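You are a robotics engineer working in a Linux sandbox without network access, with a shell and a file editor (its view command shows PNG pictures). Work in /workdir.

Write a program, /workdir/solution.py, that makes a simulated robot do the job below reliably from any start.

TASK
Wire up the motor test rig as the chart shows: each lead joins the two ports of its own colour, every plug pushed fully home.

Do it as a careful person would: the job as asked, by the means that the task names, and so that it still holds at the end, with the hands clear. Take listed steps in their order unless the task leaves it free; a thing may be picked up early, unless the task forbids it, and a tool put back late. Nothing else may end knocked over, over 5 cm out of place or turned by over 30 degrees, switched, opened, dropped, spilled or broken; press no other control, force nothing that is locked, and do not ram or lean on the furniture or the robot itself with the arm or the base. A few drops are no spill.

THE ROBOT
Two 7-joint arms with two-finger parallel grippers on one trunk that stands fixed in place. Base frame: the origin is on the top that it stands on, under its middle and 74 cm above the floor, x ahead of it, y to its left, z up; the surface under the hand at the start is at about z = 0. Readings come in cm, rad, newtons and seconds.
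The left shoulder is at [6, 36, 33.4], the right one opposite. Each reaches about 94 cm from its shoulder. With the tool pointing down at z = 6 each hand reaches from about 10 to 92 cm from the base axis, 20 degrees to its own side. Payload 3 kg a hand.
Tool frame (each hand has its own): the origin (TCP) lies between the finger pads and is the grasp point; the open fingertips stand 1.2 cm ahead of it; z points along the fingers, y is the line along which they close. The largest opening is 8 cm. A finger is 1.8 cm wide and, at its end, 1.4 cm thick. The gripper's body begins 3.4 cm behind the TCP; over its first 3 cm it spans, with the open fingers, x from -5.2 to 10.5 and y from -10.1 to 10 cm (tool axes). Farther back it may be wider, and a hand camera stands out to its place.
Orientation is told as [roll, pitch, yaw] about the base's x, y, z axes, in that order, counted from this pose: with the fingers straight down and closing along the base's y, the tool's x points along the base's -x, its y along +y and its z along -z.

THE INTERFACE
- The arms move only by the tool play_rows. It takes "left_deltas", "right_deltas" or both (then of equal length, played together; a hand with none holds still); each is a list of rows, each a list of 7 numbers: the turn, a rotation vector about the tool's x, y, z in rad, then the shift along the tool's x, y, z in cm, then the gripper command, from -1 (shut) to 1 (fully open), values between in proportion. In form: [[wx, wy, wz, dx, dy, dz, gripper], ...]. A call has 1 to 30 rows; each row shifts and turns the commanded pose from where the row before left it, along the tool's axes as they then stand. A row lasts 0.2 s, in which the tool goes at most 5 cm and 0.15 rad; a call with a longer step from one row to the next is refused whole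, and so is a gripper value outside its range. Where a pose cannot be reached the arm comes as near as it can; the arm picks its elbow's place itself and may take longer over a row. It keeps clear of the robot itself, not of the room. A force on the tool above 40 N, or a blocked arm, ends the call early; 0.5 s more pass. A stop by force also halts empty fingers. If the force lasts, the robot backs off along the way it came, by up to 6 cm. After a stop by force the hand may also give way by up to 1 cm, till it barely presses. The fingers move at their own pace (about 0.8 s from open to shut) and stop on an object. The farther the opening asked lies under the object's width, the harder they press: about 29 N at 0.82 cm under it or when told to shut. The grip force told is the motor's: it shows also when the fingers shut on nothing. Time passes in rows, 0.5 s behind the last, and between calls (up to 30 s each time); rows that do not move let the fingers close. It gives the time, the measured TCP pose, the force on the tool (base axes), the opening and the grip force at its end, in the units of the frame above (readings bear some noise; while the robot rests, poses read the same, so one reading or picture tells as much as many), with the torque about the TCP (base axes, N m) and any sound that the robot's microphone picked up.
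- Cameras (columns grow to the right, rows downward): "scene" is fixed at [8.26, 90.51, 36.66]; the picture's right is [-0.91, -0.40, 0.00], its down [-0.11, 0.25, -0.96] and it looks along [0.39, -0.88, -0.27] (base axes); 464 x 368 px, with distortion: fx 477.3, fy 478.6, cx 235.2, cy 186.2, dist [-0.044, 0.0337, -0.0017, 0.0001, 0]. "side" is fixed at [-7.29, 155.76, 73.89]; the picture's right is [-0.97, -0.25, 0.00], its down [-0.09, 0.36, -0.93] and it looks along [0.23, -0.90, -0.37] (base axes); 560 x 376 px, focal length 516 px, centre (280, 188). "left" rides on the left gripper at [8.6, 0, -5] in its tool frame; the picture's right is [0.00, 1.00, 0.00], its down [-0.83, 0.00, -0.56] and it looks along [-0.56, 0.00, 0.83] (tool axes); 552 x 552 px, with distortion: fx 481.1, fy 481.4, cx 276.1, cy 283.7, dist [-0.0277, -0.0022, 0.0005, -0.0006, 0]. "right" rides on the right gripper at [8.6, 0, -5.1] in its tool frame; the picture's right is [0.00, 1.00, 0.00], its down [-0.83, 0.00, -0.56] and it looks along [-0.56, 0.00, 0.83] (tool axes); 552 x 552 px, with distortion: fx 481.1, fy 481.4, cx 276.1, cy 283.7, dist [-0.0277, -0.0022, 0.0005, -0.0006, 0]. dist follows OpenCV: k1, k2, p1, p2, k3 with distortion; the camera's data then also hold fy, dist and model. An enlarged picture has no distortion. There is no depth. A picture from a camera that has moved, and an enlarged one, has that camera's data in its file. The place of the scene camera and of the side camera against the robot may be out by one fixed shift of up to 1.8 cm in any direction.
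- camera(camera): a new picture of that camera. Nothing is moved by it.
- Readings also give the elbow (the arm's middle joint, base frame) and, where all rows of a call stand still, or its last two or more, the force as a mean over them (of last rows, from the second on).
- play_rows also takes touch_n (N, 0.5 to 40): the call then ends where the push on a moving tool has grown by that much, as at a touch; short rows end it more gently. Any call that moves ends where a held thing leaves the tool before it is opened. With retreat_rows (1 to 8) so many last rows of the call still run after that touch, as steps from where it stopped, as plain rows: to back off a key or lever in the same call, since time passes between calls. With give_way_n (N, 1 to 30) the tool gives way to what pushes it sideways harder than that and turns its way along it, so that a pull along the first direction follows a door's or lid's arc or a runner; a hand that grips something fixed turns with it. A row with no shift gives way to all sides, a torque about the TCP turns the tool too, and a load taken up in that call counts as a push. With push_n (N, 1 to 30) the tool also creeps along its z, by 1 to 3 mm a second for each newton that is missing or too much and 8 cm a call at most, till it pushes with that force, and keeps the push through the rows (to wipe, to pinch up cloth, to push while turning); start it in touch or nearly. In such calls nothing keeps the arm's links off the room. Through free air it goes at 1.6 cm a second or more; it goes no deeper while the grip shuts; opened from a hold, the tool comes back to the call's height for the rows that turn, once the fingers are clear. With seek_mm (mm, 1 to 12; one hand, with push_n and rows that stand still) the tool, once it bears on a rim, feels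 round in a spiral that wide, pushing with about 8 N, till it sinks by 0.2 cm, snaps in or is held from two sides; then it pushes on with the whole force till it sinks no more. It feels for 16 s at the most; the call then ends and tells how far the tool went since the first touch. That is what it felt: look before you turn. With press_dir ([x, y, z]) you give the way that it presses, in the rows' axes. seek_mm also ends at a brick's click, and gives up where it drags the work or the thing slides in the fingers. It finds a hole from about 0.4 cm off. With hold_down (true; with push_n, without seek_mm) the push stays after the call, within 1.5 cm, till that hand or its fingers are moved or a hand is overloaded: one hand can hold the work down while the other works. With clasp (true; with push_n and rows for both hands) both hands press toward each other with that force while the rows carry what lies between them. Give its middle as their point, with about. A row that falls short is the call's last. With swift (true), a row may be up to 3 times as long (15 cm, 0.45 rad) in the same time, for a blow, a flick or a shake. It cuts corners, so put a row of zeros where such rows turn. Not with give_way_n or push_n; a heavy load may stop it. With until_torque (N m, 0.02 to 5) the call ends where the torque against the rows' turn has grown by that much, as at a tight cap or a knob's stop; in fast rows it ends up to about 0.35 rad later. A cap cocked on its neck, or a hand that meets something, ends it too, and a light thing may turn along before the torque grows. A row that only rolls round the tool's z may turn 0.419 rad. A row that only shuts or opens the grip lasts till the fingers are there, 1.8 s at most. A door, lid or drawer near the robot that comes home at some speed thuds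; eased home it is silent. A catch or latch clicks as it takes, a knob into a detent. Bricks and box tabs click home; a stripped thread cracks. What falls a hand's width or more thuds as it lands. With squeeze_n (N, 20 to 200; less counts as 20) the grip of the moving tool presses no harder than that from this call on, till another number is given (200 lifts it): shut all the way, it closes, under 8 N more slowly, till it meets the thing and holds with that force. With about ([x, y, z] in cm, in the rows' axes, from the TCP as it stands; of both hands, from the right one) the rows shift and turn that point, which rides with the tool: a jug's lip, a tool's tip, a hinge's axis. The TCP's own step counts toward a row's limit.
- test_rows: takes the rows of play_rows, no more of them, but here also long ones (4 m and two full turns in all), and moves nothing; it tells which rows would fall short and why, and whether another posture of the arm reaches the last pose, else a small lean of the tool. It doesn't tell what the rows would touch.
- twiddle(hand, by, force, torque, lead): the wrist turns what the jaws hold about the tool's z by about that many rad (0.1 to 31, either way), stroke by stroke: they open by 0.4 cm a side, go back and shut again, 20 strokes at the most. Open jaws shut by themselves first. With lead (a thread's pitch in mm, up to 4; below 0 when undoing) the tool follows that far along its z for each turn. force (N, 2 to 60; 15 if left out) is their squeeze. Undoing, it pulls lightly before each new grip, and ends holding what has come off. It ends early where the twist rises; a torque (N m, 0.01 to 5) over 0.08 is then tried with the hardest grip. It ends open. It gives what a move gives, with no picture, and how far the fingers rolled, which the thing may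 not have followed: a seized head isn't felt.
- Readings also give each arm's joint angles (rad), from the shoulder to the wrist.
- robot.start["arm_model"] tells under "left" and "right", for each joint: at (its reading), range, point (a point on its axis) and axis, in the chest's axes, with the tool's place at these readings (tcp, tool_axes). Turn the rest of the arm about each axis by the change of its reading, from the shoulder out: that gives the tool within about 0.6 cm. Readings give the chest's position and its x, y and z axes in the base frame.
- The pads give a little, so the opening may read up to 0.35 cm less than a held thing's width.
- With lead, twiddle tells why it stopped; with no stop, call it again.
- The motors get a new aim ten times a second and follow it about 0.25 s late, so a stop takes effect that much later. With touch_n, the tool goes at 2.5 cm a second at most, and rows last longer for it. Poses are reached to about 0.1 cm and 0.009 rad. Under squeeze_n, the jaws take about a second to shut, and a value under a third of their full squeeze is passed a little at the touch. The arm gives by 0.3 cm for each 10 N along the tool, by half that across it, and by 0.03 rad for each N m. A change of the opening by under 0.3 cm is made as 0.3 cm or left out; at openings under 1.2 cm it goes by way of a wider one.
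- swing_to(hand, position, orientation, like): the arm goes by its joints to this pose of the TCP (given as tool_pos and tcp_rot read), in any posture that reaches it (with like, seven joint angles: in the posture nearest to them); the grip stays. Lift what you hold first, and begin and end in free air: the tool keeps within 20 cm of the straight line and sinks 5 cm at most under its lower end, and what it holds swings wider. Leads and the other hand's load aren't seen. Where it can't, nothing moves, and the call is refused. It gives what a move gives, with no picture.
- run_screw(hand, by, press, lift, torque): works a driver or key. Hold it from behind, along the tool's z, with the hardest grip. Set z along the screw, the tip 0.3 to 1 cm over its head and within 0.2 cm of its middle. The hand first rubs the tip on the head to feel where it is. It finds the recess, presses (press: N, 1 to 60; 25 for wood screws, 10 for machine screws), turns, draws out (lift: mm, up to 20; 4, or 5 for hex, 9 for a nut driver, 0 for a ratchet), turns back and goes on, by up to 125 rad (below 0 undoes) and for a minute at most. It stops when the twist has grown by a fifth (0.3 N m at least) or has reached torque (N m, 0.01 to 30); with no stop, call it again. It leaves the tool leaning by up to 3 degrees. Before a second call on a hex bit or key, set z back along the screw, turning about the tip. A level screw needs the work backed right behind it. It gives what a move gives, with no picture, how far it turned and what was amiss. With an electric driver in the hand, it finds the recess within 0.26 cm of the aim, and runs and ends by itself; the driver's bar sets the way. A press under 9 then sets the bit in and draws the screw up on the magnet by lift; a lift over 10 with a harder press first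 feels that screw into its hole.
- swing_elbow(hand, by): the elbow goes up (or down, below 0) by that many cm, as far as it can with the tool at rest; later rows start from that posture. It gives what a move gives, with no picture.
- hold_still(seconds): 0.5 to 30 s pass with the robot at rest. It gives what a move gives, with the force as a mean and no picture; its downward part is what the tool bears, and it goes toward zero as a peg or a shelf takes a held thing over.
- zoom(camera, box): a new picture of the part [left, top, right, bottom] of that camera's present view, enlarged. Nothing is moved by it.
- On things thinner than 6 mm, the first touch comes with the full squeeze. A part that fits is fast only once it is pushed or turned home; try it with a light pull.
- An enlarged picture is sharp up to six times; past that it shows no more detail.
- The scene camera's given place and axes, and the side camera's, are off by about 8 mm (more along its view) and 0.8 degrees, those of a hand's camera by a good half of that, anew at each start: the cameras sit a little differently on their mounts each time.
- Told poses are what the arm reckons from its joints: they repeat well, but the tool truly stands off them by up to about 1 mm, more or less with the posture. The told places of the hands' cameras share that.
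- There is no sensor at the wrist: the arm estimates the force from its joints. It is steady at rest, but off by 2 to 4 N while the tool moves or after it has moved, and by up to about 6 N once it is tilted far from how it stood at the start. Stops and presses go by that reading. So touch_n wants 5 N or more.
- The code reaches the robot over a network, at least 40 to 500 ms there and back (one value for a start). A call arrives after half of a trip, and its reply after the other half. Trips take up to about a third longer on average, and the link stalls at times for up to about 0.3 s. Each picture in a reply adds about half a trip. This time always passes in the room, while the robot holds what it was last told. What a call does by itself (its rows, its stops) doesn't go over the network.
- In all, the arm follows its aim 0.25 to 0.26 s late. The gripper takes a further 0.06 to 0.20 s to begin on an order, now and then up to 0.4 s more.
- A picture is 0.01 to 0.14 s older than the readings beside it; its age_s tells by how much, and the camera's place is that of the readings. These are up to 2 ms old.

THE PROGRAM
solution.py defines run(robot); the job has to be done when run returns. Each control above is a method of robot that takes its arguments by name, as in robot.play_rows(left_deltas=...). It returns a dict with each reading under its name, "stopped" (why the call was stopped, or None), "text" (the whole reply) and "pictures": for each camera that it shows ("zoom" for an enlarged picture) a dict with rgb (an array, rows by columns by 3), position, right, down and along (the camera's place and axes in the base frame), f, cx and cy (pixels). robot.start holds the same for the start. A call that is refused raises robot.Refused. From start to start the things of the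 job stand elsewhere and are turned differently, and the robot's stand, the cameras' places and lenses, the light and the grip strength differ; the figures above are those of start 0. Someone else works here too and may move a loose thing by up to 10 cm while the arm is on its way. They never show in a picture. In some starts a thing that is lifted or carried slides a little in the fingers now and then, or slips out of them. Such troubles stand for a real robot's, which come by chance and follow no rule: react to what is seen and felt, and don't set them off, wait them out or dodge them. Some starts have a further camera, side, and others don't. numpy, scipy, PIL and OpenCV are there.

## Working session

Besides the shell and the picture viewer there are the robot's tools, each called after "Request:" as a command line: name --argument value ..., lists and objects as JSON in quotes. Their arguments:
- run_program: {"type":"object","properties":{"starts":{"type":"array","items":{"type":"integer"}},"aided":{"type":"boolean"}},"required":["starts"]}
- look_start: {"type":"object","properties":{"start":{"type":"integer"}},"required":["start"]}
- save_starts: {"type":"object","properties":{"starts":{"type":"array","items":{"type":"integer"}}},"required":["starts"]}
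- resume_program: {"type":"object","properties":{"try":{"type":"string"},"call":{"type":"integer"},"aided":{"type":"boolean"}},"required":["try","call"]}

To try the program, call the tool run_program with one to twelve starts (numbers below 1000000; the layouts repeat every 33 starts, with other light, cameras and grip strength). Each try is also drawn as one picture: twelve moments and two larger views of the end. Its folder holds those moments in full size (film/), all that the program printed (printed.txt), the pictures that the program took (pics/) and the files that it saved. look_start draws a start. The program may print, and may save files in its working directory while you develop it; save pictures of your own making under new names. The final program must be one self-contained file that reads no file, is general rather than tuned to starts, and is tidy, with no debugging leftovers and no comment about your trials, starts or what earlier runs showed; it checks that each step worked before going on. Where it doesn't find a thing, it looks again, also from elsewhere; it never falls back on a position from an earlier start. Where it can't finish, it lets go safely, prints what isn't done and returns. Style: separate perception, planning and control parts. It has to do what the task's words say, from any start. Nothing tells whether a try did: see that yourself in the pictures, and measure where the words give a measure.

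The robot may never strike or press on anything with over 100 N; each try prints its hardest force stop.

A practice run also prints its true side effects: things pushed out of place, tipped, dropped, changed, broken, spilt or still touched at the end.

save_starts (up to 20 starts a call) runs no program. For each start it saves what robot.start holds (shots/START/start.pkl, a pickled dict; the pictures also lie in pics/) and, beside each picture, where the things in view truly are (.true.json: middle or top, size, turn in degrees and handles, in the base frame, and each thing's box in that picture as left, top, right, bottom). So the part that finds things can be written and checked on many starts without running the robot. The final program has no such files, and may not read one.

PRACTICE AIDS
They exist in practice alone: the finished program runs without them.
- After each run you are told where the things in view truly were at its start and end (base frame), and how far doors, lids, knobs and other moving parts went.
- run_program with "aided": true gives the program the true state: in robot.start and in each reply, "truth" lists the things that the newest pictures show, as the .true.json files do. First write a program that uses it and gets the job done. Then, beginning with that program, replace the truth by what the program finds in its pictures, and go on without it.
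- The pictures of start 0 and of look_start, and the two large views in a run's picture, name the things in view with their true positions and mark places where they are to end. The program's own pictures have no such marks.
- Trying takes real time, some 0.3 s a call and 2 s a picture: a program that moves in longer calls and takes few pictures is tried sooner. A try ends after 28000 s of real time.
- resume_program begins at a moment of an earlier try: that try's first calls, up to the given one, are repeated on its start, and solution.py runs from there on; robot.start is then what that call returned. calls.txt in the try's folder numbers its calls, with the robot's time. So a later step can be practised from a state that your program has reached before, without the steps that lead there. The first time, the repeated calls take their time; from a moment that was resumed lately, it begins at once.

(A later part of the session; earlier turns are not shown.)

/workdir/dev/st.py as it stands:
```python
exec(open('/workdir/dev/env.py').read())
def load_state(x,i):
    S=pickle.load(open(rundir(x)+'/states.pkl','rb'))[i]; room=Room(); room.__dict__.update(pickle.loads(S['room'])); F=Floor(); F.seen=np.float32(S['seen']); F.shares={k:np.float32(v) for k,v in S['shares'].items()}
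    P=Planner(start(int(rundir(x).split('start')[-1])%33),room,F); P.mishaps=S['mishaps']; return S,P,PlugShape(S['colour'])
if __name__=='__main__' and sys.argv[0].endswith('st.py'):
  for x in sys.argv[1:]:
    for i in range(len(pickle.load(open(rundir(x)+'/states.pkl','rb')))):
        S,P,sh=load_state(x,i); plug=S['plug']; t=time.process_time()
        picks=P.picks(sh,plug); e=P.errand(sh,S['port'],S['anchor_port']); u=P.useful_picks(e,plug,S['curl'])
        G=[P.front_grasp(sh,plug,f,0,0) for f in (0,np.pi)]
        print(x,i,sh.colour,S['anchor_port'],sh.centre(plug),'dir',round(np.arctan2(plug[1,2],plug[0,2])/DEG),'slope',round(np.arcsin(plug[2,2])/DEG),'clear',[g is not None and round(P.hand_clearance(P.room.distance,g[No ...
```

Request:
run_program --starts '[113,114,115,116,117,118,119,120,121,122,123,124]' --aided true

```text
start 113: the program ran to its end; ended at 1498 s after 876 calls; force stops 0; side effects: none; picture: runs/089_start113/film.png
truly, at the start (base frame, cm): red lead middle [38.4, 34.8, 0.4]; red plug middle [40.5, 26.9, 0.6], turned -47.0 degrees; red plug middle [44.6, 29.8, 0.6], turned 45.0 degrees; black lead middle [37.0, 35.4, 0.5]; black plug middle [32.3, 28.8, 0.6], turned 153.0 degrees; black plug middle [36.2, 27.5, 0.6], turned 137.0 degrees; blue lead middle [41.6, -24.0, 0.3]; blue plug middle [38.9, -16.5, 0.6], turned -174.0 degrees; blue plug middle [43.3, -16.2, 0.6], turned -175.0 degrees; yellow lead middle [33.5, -27.0, 0.3]; yellow plug middle [30.0, -19.8, 0.6], turned -168.0 degrees; yellow plug middle [34.4, -19.0, 0.6], turned -168.0 degrees; orange lead middle [15.7, -18.0, 0.3]; orange plug middle [17.3, -10.2, 0.6], turned 154.0 degrees; orange plug middle [21.2, -12.3, 0.6], turned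 154.0 degrees; white lead middle [15.2, 21.6, 0.3]
truly, at the end (base frame, cm): red lead middle [34.3, 10.7, 10.0]; red plug middle [29.2, 13.1, 4.0], turned -104.0 degrees; red plug middle [36.2, 6.9, 3.7], turned 17.0 degrees; black lead middle [36.0, 12.5, 8.2]; black plug middle [39.8, 6.9, 3.7], turned -120.0 degrees; black plug middle [29.2, 15.5, 4.0], turned 75.0 degrees; blue lead middle [42.9, -1.1, 9.8]; blue plug middle [40.5, -5.6, 3.7], turned -91.0 degrees; blue plug middle [40.5, 0.3, 3.7], turned 135.0 degrees; yellow lead middle [40.6, -2.2, 9.9]; yellow plug middle [37.7, -5.6, 3.7], turned -80.0 degrees; yellow plug middle [37.7, 0.3, 3.7], turned 136.0 degrees; orange lead middle [37.7, -3.7, 7.5]; orange plug middle [34.9, 0.3, 3.7], turned 178.0 degrees; orange plug middle [34.9, -5.6, 3.7], turned 76.0 degrees; white lead middle [29.6, 1.8, 9.5]
12 [] #806 yellow: a plug stands 0.12 cm high

start 114: the program ran to its end; ended at 1296 s after 818 calls; force stops 0; side effects: none; picture: runs/089_start114/film.png
truly, at the start (base frame, cm): red lead middle [43.8, 28.8, 0.3]; red plug middle [41.6, 21.1, 0.6], turned -177.0 degrees; red plug middle [46.0, 21.1, 0.6], turned -177.0 degrees; black lead middle [20.4, 23.0, 0.3]; black plug middle [20.0, 15.1, 0.6], turned -165.0 degrees; black plug middle [24.2, 16.1, 0.6], turned -166.0 degrees; blue lead middle [45.7, -24.6, 0.3]; blue plug middle [42.5, -17.3, 0.6], turned -170.0 degrees; blue plug middle [46.9, -16.7, 0.6], turned -171.0 degrees; yellow lead middle [38.4, -26.4, 0.3]; yellow plug middle [32.9, -20.7, 0.6], turned -150.0 degrees; yellow plug middle [36.8, -18.6, 0.6], turned -150.0 degrees; orange lead middle [23.3, -23.7, 0.3]; orange plug middle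 [19.4, -16.8, 0.6], turned -165.0 degrees; orange plug middle [23.7, -15.7, 0.6], turned -165.0 degrees; white lead middle [20.1, 31.4, 0.3]
truly, at the end (base frame, cm): red lead middle [33.3, 12.6, 9.9]; red plug middle [29.2, 13.1, 4.0], turned 121.0 degrees; red plug middle [36.2, 6.9, 3.7], turned 91.0 degrees; black lead middle [35.0, 13.7, 8.4]; black plug middle [29.2, 15.5, 4.0], turned 163.0 degrees; black plug middle [39.8, 6.9, 3.7], turned 133.0 degrees; blue lead middle [43.5, -2.5, 9.5]; blue plug middle [40.5, -5.6, 3.7], turned -82.0 degrees; blue plug middle [40.5, 0.3, 3.7], turned 107.0 degrees; yellow lead middle [39.4, -0.4, 7.5]; yellow plug middle [37.7, -5.6, 3.7], turned 30.0 degrees; yellow plug middle [37.7, 0.3, 3.7], turned 90.0 degrees; orange lead middle [36.4, -2.6, 10.6]; orange plug middle [34.9, -5.6, 3.7], turned -1.0 degrees; orange plug middle [34.9, 0.3, 3.7], turned 165.0 degrees; white lead middle [30.7, 1.4, 5.6]
12 [] #98 blue: plug does not look home / #325 G / #667 G / #730 black: plug does not look home

start 115: the program ran to its end; ended at 2654 s after 1789 calls; force stops 1, the hardest at 40 N; side effects: none; picture: runs/089_start115/film.png
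truly, at the start (base frame, cm): red lead middle [50.6, 32.9, 0.3]; red plug middle [45.6, 26.7, 0.6], turned 159.0 degrees; red plug middle [49.6, 25.0, 0.6], turned 159.0 degrees; black lead middle [29.9, 31.4, 0.3]; black plug middle [32.2, 23.8, 0.6], turned -145.0 degrees; black plug middle [35.9, 26.2, 0.6], turned -145.0 degrees; blue lead middle [40.5, -22.8, 0.3]; blue plug middle [40.1, -14.9, 0.6], turned 169.0 degrees; blue plug middle [44.4, -15.8, 0.6], turned 169.0 degrees; yellow lead middle [31.6, -25.1, 0.3]; yellow plug middle [30.7, -17.2, 0.6], turned 172.0 degrees; yellow plug middle [35.1, -17.9, 0.6], turned 172.0 degrees; orange lead middle [17.4, -17.0, 0.3]; orange plug middle [12.3, -11.0, 0.6], turned -154.0 degrees; orange plug middle [16.3, -9.1, 0.6], turned -154.0 degrees; white lead middle [20.7, 31.0, 0.3]
truly, at the end (base frame, cm): red lead middle [31.9, 9.3, 5.1]; red plug middle [29.2, 13.1, 4.0], turned -105.0 degrees; red plug middle [36.2, 6.9, 3.7], turned 179.0 degrees; black lead middle [33.6, 9.3, 9.1]; black plug middle [39.8, 6.9, 3.7], turned -138.0 degrees; black plug middle [29.2, 15.5, 4.0], turned 15.0 degrees; blue lead middle [39.0, -1.2, 4.8]; blue plug middle [40.6, 0.3, 3.9], turned 140.0 degrees; blue plug middle [40.1, -5.7, 3.8], turned 105.0 degrees; yellow lead middle [38.2, -1.9, 5.7]; yellow plug middle [37.7, 0.3, 3.7], turned -24.0 degrees; yellow plug middle [37.7, -5.6, 3.8], turned -95.0 degrees; orange lead middle [38.1, -3.6, 5.5]; orange plug middle [34.9, 0.3, 3.7], turned -45.0 degrees; orange plug middle [34.9, -5.6, 3.7], turned 41.0 degrees; white lead middle [29.9, 6.3, 8.9]
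11 ['blue'] #83 blue: NG / #191 blue: NG / #312 yellow: plug sits badly in fingers / #369 yellow: right arm was stopped (stopped (right hand): arm was / #536 blue: a plug is out of its port again / #577 blue: NG / #612 blue: a plug stands 0.20 cm high / #631 blue: plug does not look home / #771 white: NG / #805 blue: a plug stands 0.23 cm high / #827 G / #835 blue: plug does not look home / #1357 blue: a plug stands 0.20 cm high / #1376 blue: plug does not look home / #1442 G / #1450 blue: plug does not look home / #1496 blue: a plug stands 0.33 cm high / #1516 G / #1524 blue: plug does not look home / #1

start 116: the program ran to its end; ended at 1572 s after 991 calls; force stops 0; side effects: none; picture: runs/089_start116/film.png
truly, at the start (base frame, cm): red lead middle [43.0, 32.6, 0.3]; red plug middle [39.8, 25.4, 0.6], turned 175.0 degrees; red plug middle [44.2, 24.8, 0.6], turned 174.0 degrees; black lead middle [31.4, 30.5, 0.3]; black plug middle [31.2, 22.5, 0.6], turned -164.0 degrees; black plug middle [35.5, 23.6, 0.6], turned -163.0 degrees; blue lead middle [44.8, -28.9, 0.3]; blue plug middle [40.3, -22.3, 0.6], turned -159.0 degrees; blue plug middle [44.4, -20.9, 0.6], turned -160.0 degrees; yellow lead middle [35.2, -26.2, 0.3]; yellow plug middle [31.7, -19.1, 0.6], turned -168.0 degrees; yellow plug middle [36.0, -18.3, 0.6], turned -168.0 degrees; orange lead middle [19.4, -19.0, 0.3]; orange plug middle [22.1, -11.5, 0.6], turned 146.0 degrees; orange plug middle [25.7, -14.1, 0.6], turned 146.0 degrees; white lead middle [24.9, 32.6, 0.3]
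truly, at the end (base frame, cm): red lead middle [34.6, 11.6, 7.3]; red plug middle [29.2, 13.1, 4.0], turned -88.0 degrees; red plug middle [36.2, 6.9, 3.7], turned 152.0 degrees; black lead middle [33.7, 10.3, 8.1]; black plug middle [39.8, 6.9, 3.7], turned 16.0 degrees; black plug middle [29.2, 15.5, 4.0], turned 15.0 degrees; blue lead middle [43.3, -2.4, 10.0]; blue plug middle [40.5, -5.6, 3.7], turned -93.0 degrees; blue plug middle [40.5, 0.3, 3.7], turned 136.0 degrees; yellow lead middle [35.0, -2.9, 5.2]; yellow plug middle [37.7, -5.6, 3.7], turned 15.0 degrees; yellow plug middle [37.7, 0.3, 3.7], turned -89.0 degrees; orange lead middle [36.2, -2.0, 10.6]; orange plug middle [34.9, -5.6, 3.7], turned 0.0 degrees; orange plug middle [34.9, 0.3, 3.7], turned -165.0 degrees; white lead middle [30.3, 0.9, 6.3]
12 [] #228 yellow: left hand did not get there (stopped in row 6 (left  / #316 yellow: plug does not look home / #839 black: plug does not look home

start 117: the program ran to its end; ended at 2552 s after 1760 calls; force stops 0; side effects: none; picture: runs/089_start117/film.png
truly, at the start (base frame, cm): red lead middle [40.5, 31.5, 0.3]; red plug middle [40.5, 23.5, 0.6], turned -162.0 degrees; red plug middle [44.7, 24.7, 0.6], turned -162.0 degrees; black lead middle [31.5, 30.3, 0.3]; black plug middle [31.8, 22.3, 0.6], turned -160.0 degrees; black plug middle [36.0, 23.7, 0.6], turned -159.0 degrees; blue lead middle [42.5, -22.5, 0.3]; blue plug middle [45.1, -14.9, 0.6], turned 178.0 degrees; yellow lead middle [34.3, -27.9, 0.3]; yellow plug middle [31.0, -20.6, 0.6], turned -170.0 degrees; yellow plug middle [35.4, -20.0, 0.6], turned -170.0 degrees; orange lead middle [19.5, -26.5, 0.3]; orange plug middle [17.1, -18.9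, 0.6], turned -177.0 degrees; orange plug middle [21.5, -18.8, 0.6], turned -177.0 degrees; white lead middle [23.2, 20.1, 0.3]; white plug middle [18.5, 14.0, 0.6], turned -149.0 degrees
truly, at the end (base frame, cm): red lead middle [33.8, 9.0, 6.3]; red plug middle [29.2, 13.1, 4.0], turned -117.0 degrees; red plug middle [36.2, 6.9, 3.7], turned 92.0 degrees; black lead middle [35.4, 11.9, 5.8]; black plug middle [39.8, 6.9, 3.7], turned 118.0 degrees; black plug middle [29.2, 15.5, 4.0], turned 139.0 degrees; blue lead middle [44.0, -3.0, 5.9]; blue plug middle [40.5, -5.6, 3.7], turned -92.0 degrees; blue plug middle [40.5, 0.3, 3.7], turned 63.0 degrees; yellow lead middle [40.9, -1.1, 6.8]; yellow plug middle [37.7, -5.6, 3.7], turned -49.0 degrees; yellow plug middle [37.7, 0.3, 3.7], turned 133.0 degrees; orange lead middle [33.7, -0.7, 6.1]; orange plug middle [34.9, 0.3, 3.7], turned 59.0 degrees; orange plug middle [34.9, -5.6, 3.7], turned 137.0 degrees; white lead middle [30.1, 6.6, 5.4]
12 [] #364 orange: plug sits badly in fingers / #434 orange: NG / #470 orange: left hand did not get there (stopped in row 5 (left  / #512 orange: grasp missed / #874 red: a plug is out of its port again / #892 red: grasp missed / #956 red: NG / #1086 black: plug does not look home / #1132 black: grasp missed / #1281 black: a plug stands 0.36 cm high / #1315 orange: something is in fingers' way / #1406 orange: NG / #1465 orange: NG / #1518 orange: plug is not where it was seen / #1567 black: a plug stands 0.34 cm high / #1581 black: plug sits badly in fingers

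start 118: the program ran to its end; ended at 1825 s after 982 calls; force stops 1, the hardest at 40 N; side effects: none; picture: runs/089_start118/film.png
truly, at the start (base frame, cm): red lead middle [42.0, 35.3, 0.3]; red plug middle [40.8, 27.4, 0.6], turned -170.0 degrees; red plug middle [45.2, 28.0, 0.6], turned -170.0 degrees; black lead middle [33.3, 35.2, 0.4]; black plug middle [30.6, 27.8, 0.6], turned 163.0 degrees; black plug middle [34.6, 27.4, 0.6], turned 175.0 degrees; blue lead middle [40.9, -23.9, 0.3]; blue plug middle [39.9, -16.0, 0.6], turned 174.0 degrees; blue plug middle [44.2, -16.6, 0.6], turned 173.0 degrees; yellow lead middle [28.1, -26.1, 0.3]; yellow plug middle [30.7, -18.6, 0.6], turned 146.0 degrees; yellow plug middle [34.3, -21.1, 0.6], turned 146.0 degrees; orange lead middle [20.8, -23.2, 0.3]; orange plug middle [19.0, -15.4, 0.6], turned 179.0 degrees; orange plug middle [23.4, -15.6, 0.6], turned 179.0 degrees; white lead middle [27.6, 34.2, 0.3]
truly, at the end (base frame, cm): red lead middle [34.3, 11.5, 6.5]; red plug middle [29.2, 13.1, 4.0], turned -92.0 degrees; red plug middle [36.2, 6.9, 3.7], turned 165.0 degrees; black lead middle [36.1, 12.6, 6.8]; black plug middle [29.2, 15.5, 4.0], turned -75.0 degrees; black plug middle [39.8, 6.9, 3.7], turned 133.0 degrees; blue lead middle [43.4, -2.2, 9.4]; blue plug middle [40.5, -5.6, 3.7], turned -31.0 degrees; blue plug middle [40.5, 0.3, 3.7], turned 137.0 degrees; yellow lead middle [38.9, -4.5, 9.8]; yellow plug middle [37.7, 0.3, 3.7], turned -135.0 degrees; yellow plug middle [37.7, -5.6, 3.7], turned 91.0 degrees; orange lead middle [37.5, -4.0, 9.0]; orange plug middle [34.9, 0.3, 3.7], turned -138.0 degrees; orange plug middle [34.9, -5.6, 3.7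], turned 90.0 degrees; white lead middle [28.5, 1.8, 8.7]
12 [] #601 white: plug did not snap in

start 119: the program ran to its end; ended at 5151 s after 2758 calls; force stops 1, the hardest at 40 N; side effects: none; picture: runs/089_start119/film.png
truly, at the start (base frame, cm): red lead middle [36.6, 33.6, 0.3]; red plug middle [35.8, 25.7, 0.6], turned -168.0 degrees; red plug middle [40.1, 26.4, 0.6], turned -168.0 degrees; black lead middle [29.6, 32.1, 0.3]; black plug middle [27.0, 24.5, 0.6], turned 179.0 degrees; black plug middle [31.4, 24.3, 0.6], turned 180.0 degrees; blue lead middle [39.1, -28.6, 0.3]; blue plug middle [35.6, -21.4, 0.6], turned -168.0 degrees; blue plug middle [40.0, -20.6, 0.6], turned -169.0 degrees; yellow lead middle [26.8, -27.9, 0.3]; yellow plug middle [27.4, -20.0, 0.6], turned 162.0 degrees; yellow plug middle [31.5, -21.5, 0.6], turned 162.0 degrees; orange lead middle [8.8, -18.3, 0.3]; orange plug middle [9.4, -10.4, 0.6], turned 162.0 degrees; orange plug middle [13.5, -11.8, 0.6], turned 162.0 degrees; white lead middle [19.3, 32.7, 0.3]
truly, at the end (base frame, cm): red lead middle [28.6, 10.0, 5.8]; red plug middle [24.2, 13.1, 4.0], turned -88.0 degrees; red plug middle [31.2, 6.9, 3.7], turned 94.0 degrees; black lead middle [28.1, 10.8, 8.4]; black plug middle [34.8, 6.9, 3.7], turned -166.0 degrees; black plug middle [24.2, 15.5, 4.0], turned 148.0 degrees; blue lead middle [38.1, -3.6, 9.2]; blue plug middle [35.5, 0.3, 3.7], turned -150.0 degrees; blue plug middle [35.5, -5.6, 3.7], turned 135.0 degrees; yellow lead middle [35.7, -1.2, 9.1]; yellow plug middle [32.7, -5.6, 3.7], turned -91.0 degrees; yellow plug middle [32.7, 0.3, 3.7], turned 136.0 degrees; orange lead middle [31.4, -0.6, 6.1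]; orange plug middle [29.9, 0.3, 3.7], turned -47.0 degrees; orange plug middle [29.9, -5.6, 3.7], turned 43.0 degrees; white lead middle [23.1, 2.7, 7.6]
11 ['white'] #670 red: NG / #776 white: a plug is out of its port again / #806 white: NG / #1001 white: plug did not snap in / #1214 white: plug did not snap in / #1311 black: plug does not look home / #1364 black: NG / #1644 white: NG / #1704 white: plug is not where it was seen / #1763 white: grasp missed / #1854 white: no loose plug was found / #1946 white: grasp missed / #2005 white: grasp missed / #2068 white: grasp missed / #2227 white: NG / #2280 white: grasp missed / #2433 white: NG / #2488 white: grasp missed / #2568 white: NG / #2597 white: a plug is out of its port again / #2683 white: grasp mis

start 120: the program ran to its end; ended at 1606 s after 961 calls; force stops 0; side effects: none; picture: runs/089_start120/film.png
truly, at the start (base frame, cm): red lead middle [43.6, 27.7, 0.3]; red plug middle [40.1, 20.6, 0.6], turned 172.0 degrees; red plug middle [44.4, 19.8, 0.6], turned 172.0 degrees; black lead middle [20.4, 21.0, 0.3]; black plug middle [19.6, 13.1, 0.6], turned -168.0 degrees; black plug middle [24.0, 13.9, 0.6], turned -167.0 degrees; blue lead middle [45.0, -26.9, 0.3]; blue plug middle [41.2, -19.9, 0.6], turned -165.0 degrees; blue plug middle [45.5, -18.9, 0.6], turned -166.0 degrees; yellow lead middle [33.7, -29.4, 0.3]; yellow plug middle [31.2, -21.9, 0.6], turned -176.0 degrees; yellow plug middle [35.6, -21.6, 0.6], turned -176.0 degrees; orange lead middle [20.9, -19.7, 0.3]; orange plug middle [22.8, -12.0, 0.6], turned 152.0 degrees; orange plug middle [26.6, -14.2, 0.6], turned 152.0 degrees; white lead middle [10.6, 16.8, 0.3]
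truly, at the end (base frame, cm): red lead middle [30.3, 8.7, 8.6]; red plug middle [29.2, 13.1, 4.0], turned 150.0 degrees; red plug middle [36.2, 6.9, 3.7], turned -121.0 degrees; black lead middle [35.8, 12.3, 7.8]; black plug middle [29.2, 15.5, 4.0], turned -166.0 degrees; black plug middle [39.8, 6.9, 3.7], turned -119.0 degrees; blue lead middle [43.4, -3.2, 9.2]; blue plug middle [40.5, 0.3, 3.7], turned -179.0 degrees; blue plug middle [40.5, -5.6, 3.7], turned 135.0 degrees; yellow lead middle [40.9, -1.2, 8.5]; yellow plug middle [37.7, -5.6, 3.7], turned -90.0 degrees; yellow plug middle [37.7, 0.3, 3.7], turned 120.0 degrees; orange lead middle [37.9, -1.2, 8.4]; orange plug middle [34.9, -5.6, 3.7], turned 0.0 degrees; orange plug middle [34.9, 0.3, 3.7], turned -179.0 degrees; white lead middle [31.3, 5.5, 4.7]
12 [] #716 black: NG / #829 black: NG / #900 black: plug does not look home

start 121: the program ran to its end; ended at 1723 s after 920 calls; force stops 1, the hardest at 40 N; side effects: none; picture: runs/089_start121/film.png
truly, at the start (base frame, cm): red lead middle [42.9, 30.6, 0.3]; red plug middle [42.3, 22.6, 0.6], turned -166.0 degrees; red plug middle [46.6, 23.5, 0.6], turned -166.0 degrees; black lead middle [33.0, 30.2, 0.3]; black plug middle [31.2, 22.4, 0.6], turned -175.0 degrees; black plug middle [35.6, 22.6, 0.6], turned -174.0 degrees; blue lead middle [42.3, -28.4, 0.3]; yellow lead middle [32.1, -27.9, 0.3]; yellow plug middle [30.0, -20.3, 0.6], turned -178.0 degrees; yellow plug middle [34.4, -20.3, 0.6], turned -179.0 degrees; orange lead middle [19.1, -25.5, 0.3]; orange plug middle [22.2, -18.1, 0.6], turned 175.0 degrees; white lead middle [26.3, 33.3, 0.3]; white plug middle [22.2, 26.7, 0.6],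 turned -145.0 degrees; white plug middle [26.5, 25.5, 0.6], turned -179.0 degrees; wiring chart middle [60.2, 0.8, 13.3], turned -90.0 degrees
truly, at the end (base frame, cm): red lead middle [32.9, 9.0, 11.0]; red plug middle [29.2, 13.1, 4.0], turned -78.0 degrees; red plug middle [36.2, 6.9, 3.7], turned 62.0 degrees; black lead middle [33.6, 9.8, 9.6]; black plug middle [39.8, 6.9, 3.7], turned 148.0 degrees; black plug middle [29.2, 15.5, 4.0], turned -1.0 degrees; blue lead middle [43.8, -2.6, 9.4]; blue plug middle [40.5, -5.6, 3.7], turned -77.0 degrees; blue plug middle [40.5, 0.3, 3.7], turned 107.0 degrees; yellow lead middle [38.6, -1.1, 5.7]; yellow plug middle [37.7, -5.6, 3.7], turned 14.0 degrees; yellow plug middle [37.7, 0.3, 3.7], turned 74.0 degrees; orange lead middle [37.1, -4.3, 9.4]; orange plug middle [34.9, -5.6, 3.7], turned -1.0 degrees; orange plug middle [34.9, 0.3, 3.7], turned 44.0 degrees; white lead middle [29.9, 0.8, 6.9]
12 [] #131 blue: NG / #788 black: plug does not look home

start 122: the program ran to its end; ended at 1501 s after 930 calls; force stops 0; side effects: none; picture: runs/089_start122/film.png
truly, at the start (base frame, cm): red lead middle [42.0, 32.1, 0.3]; red plug middle [39.7, 24.5, 0.6], turned -178.0 degrees; red plug middle [44.1, 24.4, 0.6], turned -178.0 degrees; black lead middle [34.3, 32.7, 0.3]; black plug middle [31.9, 25.1, 0.6], turned 180.0 degrees; black plug middle [36.3, 25.0, 0.6], turned -180.0 degrees; blue lead middle [46.7, -21.1, 0.3]; blue plug middle [41.9, -14.8, 0.6], turned -151.0 degrees; blue plug middle [45.9, -13.1, 0.6], turned -151.0 degrees; yellow lead middle [34.5, -27.0, 0.3]; yellow plug middle [30.3, -20.2, 0.6], turned -162.0 degrees; yellow plug middle [34.5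, -19.0, 0.6], turned -162.0 degrees; orange lead middle [24.3, -23.1, 0.3]; orange plug middle [20.8, -15.9, 0.6], turned -168.0 degrees; orange plug middle [25.1, -15.1, 0.6], turned -168.0 degrees; white lead middle [13.7, 18.2, 0.3]
truly, at the end (base frame, cm): red lead middle [34.8, 11.2, 8.4]; red plug middle [29.2, 13.1, 4.0], turned -87.0 degrees; red plug middle [36.2, 6.9, 3.7], turned 144.0 degrees; black lead middle [35.0, 12.1, 9.5]; black plug middle [39.8, 6.9, 3.7], turned 15.0 degrees; black plug middle [29.2, 15.5, 4.0], turned 135.0 degrees; blue lead middle [43.7, -1.1, 7.3]; blue plug middle [40.5, -5.6, 3.7], turned -45.0 degrees; blue plug middle [40.5, 0.3, 3.7], turned 133.0 degrees; yellow lead middle [40.0, -1.1, 8.6]; yellow plug middle [37.7, -5.6, 3.7], turned 14.0 degrees; yellow plug middle [37.7, 0.3, 3.7], turned -179.0 degrees; orange lead middle [37.1, -1.4, 9.9]; orange plug middle [34.9, -5.6, 3.7], turned 1.0 degrees; orange plug middle [34.9, 0.3, 3.7], turned -165.0 degrees; white lead middle [30.9, 0.4, 8.2]
12 []

start 123: the program ran to its end; ended at 4671 s after 2488 calls; force stops 1, the hardest at 40 N; side effects: none; picture: runs/089_start123/film.png
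truly, at the start (base frame, cm): red lead middle [47.4, 33.0, 0.3]; red plug middle [42.1, 27.2, 0.6], turned 66.0 degrees; red plug middle [46.1, 25.2, 0.6], turned 155.0 degrees; black lead middle [41.1, 28.3, 0.3]; black plug middle [35.7, 22.4, 0.6], turned 155.0 degrees; black plug middle [39.6, 20.4, 0.6], turned 156.0 degrees; blue lead middle [44.7, -24.3, 0.3]; blue plug middle [40.2, -17.7, 0.6], turned -159.0 degrees; blue plug middle [44.3, -16.3, 0.6], turned -160.0 degrees; yellow lead middle [30.4, -25.0, 0.3]; yellow plug middle [30.1, -17.0, 0.6], turned 168.0 degrees; yellow plug middle [34.4, -18.0, 0.6], turned 168.0 degrees; orange lead middle [11.3, -18.2, 0.3]; orange plug middle [11.6, -10.2, 0.6], turned 164.0 degrees; orange plug middle [15.8, -11.6, 0.6], turned 164.0 degrees; white lead middle [20.8, 30.9, 0.3]
truly, at the end (base frame, cm): red lead middle [34.6, 10.8, 7.5]; red plug middle [29.2, 13.1, 4.0], turned -117.0 degrees; red plug middle [36.2, 6.9, 3.7], turned 130.0 degrees; black lead middle [35.6, 12.3, 8.4]; black plug middle [29.2, 15.5, 4.0], turned 163.0 degrees; black plug middle [39.8, 6.9, 3.7], turned 150.0 degrees; blue lead middle [44.0, -1.5, 7.8]; blue plug middle [40.5, -5.6, 3.7], turned -90.0 degrees; blue plug middle [40.5, 0.3, 3.7], turned 135.0 degrees; yellow lead middle [41.0, -2.1, 8.3]; yellow plug middle [37.7, -5.6, 3.7], turned -4.0 degrees; yellow plug middle [37.7, 0.3, 3.7], turned 121.0 degrees; orange lead middle [35.7, -2.4, 4.5]; orange plug middle [34.9, 0.3, 3.7], turned -94.0 degrees; orange plug middle [34.9, -5.6, 3.7], turned -166.0 degrees; white lead middle [29.7, 1.7, 4.2]
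12 [] #549 white: plug sits badly in fingers / #705 white: no loose plug was found / #892 white: plug did not snap in / #926 white: a plug is out of its port again / #1235 G / #1325 white: right arm found no way back / #1336 right arm was stopped (stopped (right hand): arm was blocked / #1516 white: there is no way to port / #1560 white: a plug is out of its port again / #1642 white: right hand did not get there (stopped in row 5 (right / #1840 white: a plug stands 0.22 cm high / #1844 white: something is in fingers' way / #1904 white: a plug is out of its port again / #1962 white: no loose plug was

start 124: the program ran to its end; ended at 1448 s after 891 calls; force stops 0; side effects: none; picture: runs/089_start124/film.png
truly, at the start (base frame, cm): red lead middle [41.6, 27.8, 0.3]; red plug middle [40.6, 19.9, 0.6], turned -169.0 degrees; red plug middle [45.0, 20.6, 0.6], turned -169.0 degrees; black lead middle [34.3, 28.4, 0.3]; black plug middle [31.2, 21.1, 0.6], turned 174.0 degrees; black plug middle [35.6, 20.5, 0.6], turned 175.0 degrees; blue lead middle [44.3, -34.4, 0.3]; blue plug middle [39.5, -28.0, 0.6], turned -157.0 degrees; blue plug middle [43.7, -26.5, 0.6], turned -158.0 degrees; yellow lead middle [33.1, -30.1, 0.3]; yellow plug middle [30.2, -22.7, 0.6], turned -173.0 degrees; yellow plug middle [34.6, -22.3, 0.6], turned -173.0 degrees; orange lead middle [20.2, -23.2, 0.3]; orange plug middle [19.9, -15.2, 0.6], turned 168.0 degrees; orange plug middle [24.2, -16.2, 0.6], turned 168.0 degrees; white lead middle [15.9, 19.5, 0.3]
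truly, at the end (base frame, cm): red lead middle [34.8, 7.3, 9.0]; red plug middle [29.2, 8.1, 4.0], turned -73.0 degrees; red plug middle [36.2, 1.9, 3.7], turned 62.0 degrees; black lead middle [35.3, 7.1, 9.4]; black plug middle [39.8, 1.9, 3.7], turned -29.0 degrees; black plug middle [29.2, 10.5, 4.0], turned 74.0 degrees; blue lead middle [43.8, -6.3, 8.6]; blue plug middle [40.5, -10.6, 3.7], turned -90.0 degrees; blue plug middle [40.5, -4.7, 3.7], turned 135.0 degrees; yellow lead middle [37.3, -6.3, 5.1]; yellow plug middle [37.7, -10.6, 3.7], turned 30.0 degrees; yellow plug middle [37.7, -4.7, 3.7], turned 91.0 degrees; orange lead middle [34.5, -7.6, 5.2]; orange plug middle [34.9, -10.6, 3.7], turned 45.0 degrees; orange plug middle [34.9, -4.7, 3.7], turned 90.0 degrees; white lead middle [31.2, -4.6, 8.1]
12 [] #66 blue: left hand did not get there (stopped in row 5 (left ha / #179 blue: NG
```

```bash
cd /workdir; cp -r src dev/bak/src_089; for r in 115 119 123 117; do echo == $r; grep -n "TROUBLE\|pop\|GUARD\|thud\|limit\|blocked" runs/089_start$r/log.txt | cut -c1-190 | head -44; done
```

```text
== 115
101:TROUBLE blue lead: no plug can be taken where it lies
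245:TROUBLE blue lead: no plug can be taken where it lies
303:   #236 t349 play r [ 39.83 -12.73  14.74] [ 21 -34  86] w 3.02 F [ 0.  2. -0.]   heard: thud
399:   #305 t486 play r [37.33 -4.88  3.99] [ -1   0 135] w 1.01 F [1. 0. 0.] {'push_n': 25} the force on the tool passed its limit at 40 N (the readings are from after the stop) 
411:TROUBLE yellow lead: the plug sits badly in the fingers
484:   #369 t574 swin r [20.54  1.86 25.69] [  4  -6 100] w 1.07 F [-0.  1.  0.]  the arm was blocked (upper arm on something outside) 
485:TROUBLE yellow lead: the right arm was stopped (stopped (right hand): the arm was blocked (upper arm on something outside); the commanded pose is now the measured one)
649:   #494 t762 swin l [ 36.64 -11.    21.6 ] [ 6 29 63] w 1.01 F [-1. -0. -2.]   heard: pop
706:TROUBLE blue lead: a plug is out of its port again
730:   #552 t842 play l [40.56  0.35  8.  ] [  0   0 -15] w 1.01 F [0. 1. 0.]   heard: pop
766:TROUBLE blue lead: no plug can be taken where it lies
816:TROUBLE blue lead: a plug stands 0.20 cm high
840:TROUBLE blue lead: the plug does not look home
1032:TROUBLE white lead: no plug can be taken where it lies
1083:TROUBLE blue lead: a plug stands 0.23 cm high
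1092:   #812 t1260 play l [40.58  0.33  8.4 ] [  0   0 -45] w 1.01 F [ 0.  1. -0.]   heard: pop
1115:   GUARD [ 1.8 -1.3  2.8]
1124:TROUBLE blue lead: the plug does not look home
1816:TROUBLE blue lead: a plug stands 0.20 cm high
1840:TROUBLE blue lead: the plug does not look home
1933:   GUARD [-8.  -1.9 10.8]
1942:TROUBLE blue lead: the plug does not look home
2023:TROUBLE blue lead: a plug stands 0.33 cm high
2049:   GUARD [-2.1 -1.1  5.7]
2058:TROUBLE blue lead: the plug does not look home
2062:TROUBLE blue lead: a plug stands 0.27 cm high
2071:   #1531 t2375 play r [40.71  0.22  8.26] [ 0  0 30] w 1.07 F [-1. -2. -1.]   heard: pop
2204:TROUBLE blue lead: a plug stands 0.37 cm high
2213:   #1617 t2465 play l [40.58 -5.59  8.41] [  0   0 -15] w 1.03 F [ 1.  1. -0.]   heard: pop
2228:   #1626 t2489 play l [40.31 -5.59  5.72] [  0  -3 -15] w 1.72 F [-0.  1. -0.]   heard: pop
2239:TROUBLE blue lead: the plug does not look home
2243:TROUBLE blue lead: a plug stands 0.20 cm high
2267:TROUBLE blue lead: the plug does not look home
2370:TROUBLE blue lead: a plug stands 0.78 cm high
2391:   GUARD [-2.5 -0.9  5. ]
2400:TROUBLE blue lead: the plug does not look home
2404:TROUBLE blue lead: a plug stands 0.20 cm high
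2406:TROUBLE blue lead: it does not go further in
2506:TROUBLE blue lead: a plug is out of its port again
2507:TROUBLE blue lead: a plug stands 0.34 cm high
2509:TROUBLE blue lead: it does not go further in
== 119
871:TROUBLE red lead: no plug can be taken where it lies
953:   #725 t1530 swin l [31.27  6.92 10.57] [ 0  0 45] w 1.06 F [-1.  0. -1.]   heard: pop
1028:TROUBLE white lead: a plug is out of its port again
1069:TROUBLE white lead: no plug can be taken where it lies
1323:TROUBLE white lead: the plug did not snap in
1434:   #1078 t2183 play r [27.95  3.58  7.45] [ 0  0 15] w 1.06 F [ 1. -0.  1.]   heard: pop
1603:TROUBLE white lead: the plug did not snap in
1738:TROUBLE black lead: the plug does not look home
1819:TROUBLE black lead: no plug can be taken where it lies
2213:TROUBLE white lead: no plug can be taken where it lies
2304:TROUBLE white lead: the plug is not where it was seen
2393:TROUBLE white lead: the grasp missed
2479:   #1821 t3575 play r [22.43  3.22  7.02] [ 0  0 60] w 1.08 F [ 1. -3. -0.]   heard: pop
2524:TROUBLE white lead: no loose plug was found
2687:TROUBLE white lead: the grasp missed
2781:TROUBLE white lead: the grasp missed
2876:   #2067 t3965 play r [15.27  4.14  1.42] [  0 -15 148] w 0.0 F [ 1. -4. -0.]  the force on the tool passed its limit at 40 N (the readings are from after the stop) 
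2878:TROUBLE white lead: the grasp missed
2974:   #2130 t4080 play r [22.42  3.18  6.87] [  0   0 105] w 1.06 F [ 1. -2. -2.]   heard: pop
3097:TROUBLE white lead: no plug can be taken where it lies
3183:TROUBLE white lead: the grasp missed
3375:   #2395 t4527 play r [22.42  3.24  7.03] [0 0 0] w 1.1 F [-0. -2. -1.]   heard: pop
3425:TROUBLE white lead: no plug can be taken where it lies
3512:TROUBLE white lead: the grasp missed
3619:   #2557 t4816 swin r [16.37 13.81  7.67] [0 0 0] w 1.03 F [ 2. -3.  1.]   heard: pop
3632:TROUBLE white lead: no plug can be taken where it lies
3683:TROUBLE white lead: a plug is out of its port again
3798:TROUBLE white lead: the grasp missed
== 123
144:   #114 t228 play l [28.85 -1.59  1.97] [   0   24 -161] w 1.05 F [ 2. -1.  1.]  the force on the tool passed its limit at 40 N (the readings are from after the stop) 
712:TROUBLE white lead: the plug sits badly in the fingers
788:   #604 t1209 play r [27.39  3.31  7.07] [  0   0 165] w 1.05 F [2. 1. 0.]   heard: pop
915:TROUBLE white lead: no loose plug was found
977:   #747 t1476 swin r [24.4   7.59 13.13] [ 5  3 25] w 1.02 F [ 2.  1. -0.]   heard: pop
1158:TROUBLE white lead: the plug did not snap in
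1208:TROUBLE white lead: a plug is out of its port again
1618:   GUARD [-1.9 -1.7  0.4]
1752:TROUBLE white lead: the right arm found no way back
1766:   #1336 t2641 swin r [21.39 -3.61 31.03] [  5   5 175] w 5.98 F [-0.  0. -1.]  the arm was blocked 
1767:TROUBLE the right arm was stopped (stopped (right hand): the arm was blocked; the commanded pose is now the measured one)
1998:TROUBLE white lead: there is no way to the port
2015:   #1529 t3016 play l [25.83 -9.1  21.86] [  0   0 120] w 5.51 F [-1. -0. -1.] {'touch_n': 5}  heard: pop
2065:TROUBLE white lead: a plug is out of its port again
2174:TROUBLE white lead: the right hand did not get there (stopped in row 5 (right hand): the held thing left the tool; the commanded pose is now the measured one)
2461:TROUBLE white lead: a plug stands 0.22 cm high
2468:TROUBLE white lead: something is in the fingers' way
2572:TROUBLE white lead: a plug is out of its port again
2598:   #1923 t3697 play r [27.42  3.31  6.92] [ 0  0 30] w 1.05 F [-1. -2. -2.]   heard: pop
2602:   #1925 t3702 swin r [14.13 -5.35 23.04] [ 0 30 34] w 1.02 F [ 1. -2. -1.]   heard: pop
2649:TROUBLE white lead: no loose plug was found
2909:TROUBLE white lead: the plug did not snap in
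3015:TROUBLE white lead: something is in the fingers' way
== 117
480:TROUBLE orange lead: the plug sits badly in the fingers
576:TROUBLE orange lead: no plug can be taken where it lies
628:TROUBLE orange lead: the left hand did not get there (stopped in row 5 (left hand): the held thing left the tool; the commanded pose is now the measured one)
692:TROUBLE orange lead: the grasp missed
1120:   #845 t1316 play l [35.86  6.54 12.  ] [ 0 -5 60] w 1.6 F [-0.  0. -2.] {'touch_n': 5}  heard: pop
1164:TROUBLE red lead: a plug is out of its port again
1191:TROUBLE red lead: the grasp missed
1282:TROUBLE red lead: no plug can be taken where it lies
1464:TROUBLE black lead: the plug does not look home
1534:TROUBLE black lead: the grasp missed
1755:TROUBLE black lead: a plug stands 0.36 cm high
1800:TROUBLE orange lead: something is in the fingers' way
1900:   #1380 t2031 play l [34.81 -5.49  8.42] [0 0 0] w 1.0 F [-1.  1. -1.]   heard: pop
1938:TROUBLE orange lead: no plug can be taken where it lies
2030:TROUBLE orange lead: no plug can be taken where it lies
2116:TROUBLE orange lead: the plug is not where it was seen
2193:TROUBLE black lead: a plug stands 0.34 cm high
2201:   #1573 t2283 play r [39.86  7.05  8.48] [  0   0 105] w 1.0 F [ 1. -0. -1.]   heard: pop
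2216:TROUBLE black lead: the plug sits badly in the fingers
```

```bash
cd /workdir && cat dev/q.py dev/t.py dev/why.py | head -70
```

```text
exec(open('/workdir/dev/env.py').read())
ims=[]; A=[a for a in sys.argv[1:] if a[0]!='-']
for a in A:
    x,_,ns=a.partition(':'); d=rundir(x); PM=picmap(d)
    for n in ns.split(','):
        lo,_,hi=n.partition('-')
        for k in range(int(lo),int(hi or lo)+1):
            for p in [PM[k]] if k in PM else []:
                im=cv2.imread(p)[:,:,::-1].copy(); im=cv2.resize(im,None,fx=552/max(im.shape),fy=552/max(im.shape),interpolation=cv2.INTER_AREA); im=np.clip(im*1.15,0,255).astype(np.uint8); cv2.putText(im,f'{x[-8:]} #{k}',(5,25),0,.8,(255,255,255),2); ims.append(im)
big='-b' in sys.argv
save(ims,min(3 if big else 4,len(ims)),scale=.85 if big else .62)
#!/usr/bin/env python3
# t.py RUN call [before] [after] : log lines around a call
import sys,re
run,call=sys.argv[1],int(sys.argv[2]); b=int(sys.argv[3]) if len(sys.argv)>3 else 15; a=int(sys.argv[4]) if len(sys.argv)>4 else 2
on=False
for l in open(f'/workdir/runs/{run}/log.txt'):
    m=re.match(r'\s+#(\d+) ',l)
    if m:
        n=int(m.group(1)); on=call-b<=n<=call+a
    if on:
        l=re.sub(r' cpu \d+','',l.rstrip()); l=l.replace("{'push_n': 30, 'seek_mm': 4}",'PRESS').replace('it sank and bears again, or is held from two sides','sank').replace('(the readings are from after the stop)','')
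        l=re.sub(r"\{'camera': '(\w)\w+'.*",r'\1',l); l=re.sub(r'\s+',' ',l).replace('[ ','[')
        print(l[:170])
exec(open('/workdir/dev/st.py').read().split('if __name__')[0])
ims=[]
for a in sys.argv[1:]:
    x,i=a.split(':'); S,P,sh=load_state(x,int(i)); plug=S['plug']; G=[]
    r=P.reachable; P.reachable=lambda g,o,*k:(G.extend(g),r(g,o,*k))[1]; picks=P.picks(sh,plug)
    T=np.array([g[2] for g in G]).reshape(-1,4,4); n=len(T); s=f'{a} {sh.colour} grasps {n} picks {len(picks)}'
    if n:
        ok=P.dislike(T[:,:3,3])<4.5; s+=f' liked {ok.sum()}'; c=P.hand_clearance(P.room.distance,T,2)>0; s+=f' clear {c.sum()}'; k=np.isfinite(P.clutter(T,2)); s+=f' tidy {k.sum()}'
        for h in HANDS:
            q,cost=P.arms[h].postures(T); j,_,st=P.approaches(h,T,2,HOVER); s+=f' | {h} ik {np.isfinite(cost).sum()} appr {(np.isfinite(st)&c).sum()}'
    print(s)
    c=sh.centre(plug); pts=grid(c-8,c+8,.05,0); L,Q=P.floor.cover(); im=np.dstack([P.floor.sample(pts,m) for m in (Q,L,P.floor.shares[sh.colour])])*255
    for p in sh.points(plug,0,sh.pin,sh.shoulder): cv2.circle(im,((p-c+8)[1::-1]*20).astype(int).tolist(),4,(255,0,0),-1)
    ims.append(im[::-1,::-1])
save(ims,4)
```

```bash
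cd /workdir && python3 dev/t.py 089_start115 305 28 12 | cut -c1-150; echo ...; python3 dev/t.py 089_start115 369 6 3| cut -c1-150; echo ...;  python3 dev/t.py 089_start115 494 12 3| cut -c1-150
```

```text
 #277 t422 play l [37.32 -13.83 1.28] [0 1 -73] w 2.02 F [1. 0. 1.] {'touch_n': 12}
 #278 t423 play l [37.32 -13.83 1.28] [0 1 -73] w 1.01 F [1. 0. 1.]
 #279 t427 play l [37.24 -13.85 26.13] [0 1 -73] w 1.01 F [-0. 0. -1.]
> hand_over left yellow>1
 #280 t429 swin l [35.02 -18.63 24.9 ] [5 -18 -62] w 1.01 F [1. 0. -1.]
 #281 t430 swin l [34.31 -20.28 24.52] [0 -27 -57] w 1.01 F [1. 0. -2.]
 #282 t431 play r [36.98 -37.02 43.98] [0 0 90] w 4.0 F [0. 0. -1.]
 #283 t434 swin r [37.64 -31.74 34.59] [31 10 26] w 4.0 F [-0. -1. -0.]
 #284 t436 swin r [38.44 -26.69 27.5 ] [1 63 -57] w 4.0 F [3. -1. -1.]
 #285 zoom r
 fit 15 over yellow [-1.18 0.01 0.75] slope 3 moved [-0.04 0. -0.01] [-0.06 0.02] roll 0 fit 0.79
 #286 t437 play r [36.57 -23.94 26.09] [1 60 -57] w 4.0 F [1. -1. 0.]
 #287 t439 play r [36. -22.9 25.4] [1 59 -57] w 4.0 F [0. -0. 1.] {'touch_n': 12}
 #288 t440 play r [36. -22.89 25.4 ] [2 60 -56] w 1.01 F [-0. -0. -1.]
 #289 t441 play l [34.31 -20.28 24.51] [0 -27 -57] w 3.02 F [1. 1. -1.]
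 #290 t444 play l [33.06 -18.45 29. ] [0 -27 -57] w 3.02 F [1. 1. -1.] {'touch_n': 10}
 #291 t446 swin l [46.96 19.93 40.4 ] [11 -2 -76] w 3.02 F [-1. 1. -1.]
 #292 t448 swin l [36.98 36.98 44.03] [0 0 -90] w 3.02 F [0. -1. 0.]
> measure_hold right
 #293 zoom r
 fit 16 hold yellow tip [-0.22 0.03 4.28] tilt [-4. -0.] abs 0 moved [-0.06 0.03 -0.05] [-0.06 -0. ] roll 0 fit 0.81
> plug_in right yellow>1
> lay_down right yellow>1 .
 #294 t450 swin r [26.79 -14.42 24.44] [36 17 42] w 1.01 F [0. -1. 0.]
 #295 t452 swin r [20.86 -9.23 23.89] [26 -5 95] w 1.01 F [1. -2. -0.]
 #296 t453 swin r [16.74 -5.64 23.55] [14 -10 134] w 1.01 F [-0. -2. -0.]
 #297 t458 play r [37.67 -5.72 10.41] [0 3 134] w 1.01 F [-2. -1. -2.]
 curl 203
> push_pin_home right yellow>1 . False
 #298 t459 play r [37.77 -5.7 9.46] [0 4 134] w 1.01 F [-0. 1. -0.]
> measure_hold right .
 #299 zoom r
 fit 17 hold yellow tip [0.03 0.03 4.36] tilt [1. 0.] abs 0 moved [0.07 0.02 0.08] [0.07 0. ] roll 0 fit 0.72
 #300 zoom r
 disc [0.03 0.03 0. ]
 #301 t461 play r [37.85 -5.65 7.42] [0 -1 135] w 1.01 F [0. 0. -1.]
 #302 t478 play r [37.63 -5.98 6.58] [0 0 134] w 1.01 F [-2. 1. 9.] {'push_n': 10, 'seek_mm': 4}
> twist_home right
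 #303 t480 play r [37.12 -5.44 5.97] [-1 0 134] w 1.01 F [-3. 5. 20.] {'push_n': 24, 'give_way_n': 2}
 #304 t484 play r [37.24 -4.91 4.24] [-1 0 135] w 1.01 F [-4. 16. 23.] {'push_n': 25}
 #305 t486 play r [37.33 -4.88 3.99] [-1 0 135] w 1.01 F [1. 0. 0.] {'push_n': 25} the force on the tool passed its limit at 40 N 
> grip_anew right .
 #306 t488 play r [37.33 -4.88 3.99] [-1 0 135] w 1.01 F [-0. -2. 6.] {'push_n': 5, 'give_way_n': 2}
 #307 t489 play r [37.3 -4.89 4. ] [-1 0 135] w 1.01 F [4. 6. 2.]
 #308 t491 play r [37.55 -4.75 3.99] [-1 0 134] w 1.01 F [-0. -1. 2.]
 #309 t492 play r [37.42 -4.84 4. ] [-1 0 134] w 1.01 F [1. 1. 2.]
 caught False
 #310 t494 play r [37.42 -4.84 4. ] [-1 0 134] w 1.01 F [1. -1. 5.] {'push_n': 5, 'give_way_n': 2}
 #311 t496 play r [37.67 -5.85 9.18] [0 -1 134] w 1.01 F [-0. -1. -1.]
> measure_hold right . .
 #312 zoom r
 fit 18 hold yellow tip [0.91 0.02 3.31] tilt [15. 0.] abs 0 moved [0.22 0.01 -0.96] [0.26 0. ] roll 0 fit 0.42
TROUBLE yellow lead: the plug sits badly in the fingers
 SNAP recover
 #313 camera r
 #314 camera l
 #315 zoom s
> recover
> set_down left
> set_down right
 #316 t499 play r [37.61 -5.86 25.18] [0 -1 134] w 1.01 F [1. -1. -1.]
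 #317 t501 swin r [27.83 6.08 28.34] [1 0 130] w 1.01 F [-0. -1. -2.]
...
 #363 t563 swin r [18.63 0.99 6.41] [0 -5 98] w 3.51 F [-1. 1. -1.]
 #364 zoom r
 fit 20 near yellow [18.47 2.56 0.76] slope -18 moved [0. -0.01 0.09] [-0.01 0.01] roll 0 fit [0.79] | err [0.07 0.06 -0.14] 72
 #365 t564 play r [18.74 1.2 2.71] [0 -6 98] w 2.02 F [0. -0. -0.]
 #366 t566 play r [18.64 1.37 1.34] [0 -6 98] w 2.02 F [1. -0. 0.] {'touch_n': 12}
 #367 t567 play r [18.64 1.37 1.34] [0 -6 98] w 1.07 F [0. -0. -0.]
 #368 t571 play r [18.68 1.29 25.3 ] [0 -6 98] w 1.07 F [0. -0. -1.]
> hand_over right yellow>1
 #369 t574 swin r [20.54 1.86 25.69] [4 -6 100] w 1.07 F [-0. 1. 0.] the arm was blocked (upper arm on something outside)
TROUBLE yellow lead: the right arm was stopped (stopped (right hand): the arm was blocked (upper arm on something outside); the commanded pose is now 
 SNAP recover
 #370 camera r
 #371 camera l
 #372 zoom s
> recover
> set_down left
> set_down right
...
 #482 t743 swin r [35.49 -20.01 9.44] [29 -23 79] w 1.04 F [-0. -0. -0.]
 #483 t744 play l [37.02 37. 43.97] [0 0 -90] w 4.0 F [0. 1. -0.]
 #484 t746 swin l [42.73 0.18 29.23] [-58 14 -13] w 4.0 F [1. 1. -2.]
 #485 t748 swin l [36.61 -12.15 11.79] [-3 68 76] w 4.0 F [2. 1. -2.]
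 #486 zoom l
 fit 28 over yellow [-1.23 -0.01 1.02] slope 1 moved [-0.05 -0. -0.04] [-0.01 -0.02] roll 0 fit 0.69
 #487 t750 play l [35.82 -15.36 10.38] [-3 66 76] w 4.0 F [0. 2. -3.]
 #488 t752 play l [35.64 -16.73 9.83] [-3 67 76] w 4.0 F [2. 4. -4.] {'touch_n': 12}
 #489 t753 play l [35.63 -16.69 9.83] [-3 67 76] w 1.01 F [2. 3. -3.]
 #490 t754 play r [35.51 -19.99 9.44] [29 -22 79] w 3.04 F [1. -0. -0.]
 #491 t757 play r [37.58 -22.11 13.55] [29 -22 79] w 3.04 F [-1. 0. -1.] {'touch_n': 10}
 #492 t759 swin r [36.99 -37.02 44.02] [0 0 90] w 3.04 F [-0. 1. -2.]
> measure_hold left
 #493 zoom l
 fit 29 hold yellow tip [0.18 -0.03 4.14] tilt [4. 0.] abs 0 moved [0.02 -0.04 -0.18] [0.06 0. ] roll 0 fit 0.85
> plug_in left yellow>4
 #494 t762 swin l [36.64 -11. 21.6 ] [6 29 63] w 1.01 F [-1. -0. -2.] heard: pop
 #495 t763 swin l [37.38 -2.57 16.01] [2 1 1] w 1.01 F [-0. -0. 0.]
 #496 t764 swin l [37.5 -0.3 12.42] [1 -2 -21] w 1.01 F [-0. 1. 0.]
 #497 t765 swin l [37.46 0.53 10.39] [0 -3 -30] w 1.01 F [0. -0. -1.]
> push_pin_home left yellow>4 . False
```

```bash
cd /workdir && python3 dev/q.py 089_start115:286-315,370-372,490-493 && ls runs/089_start115/film | head -20
```

```text
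00_0s.png
01_50s.png
02_138s.png
03_222s.png
04_436s.png
05_666s.png
06_911s.png
07_1128s.png
08_1548s.png
09_1903s.png
10_2465s.png
11_2654s.png
```

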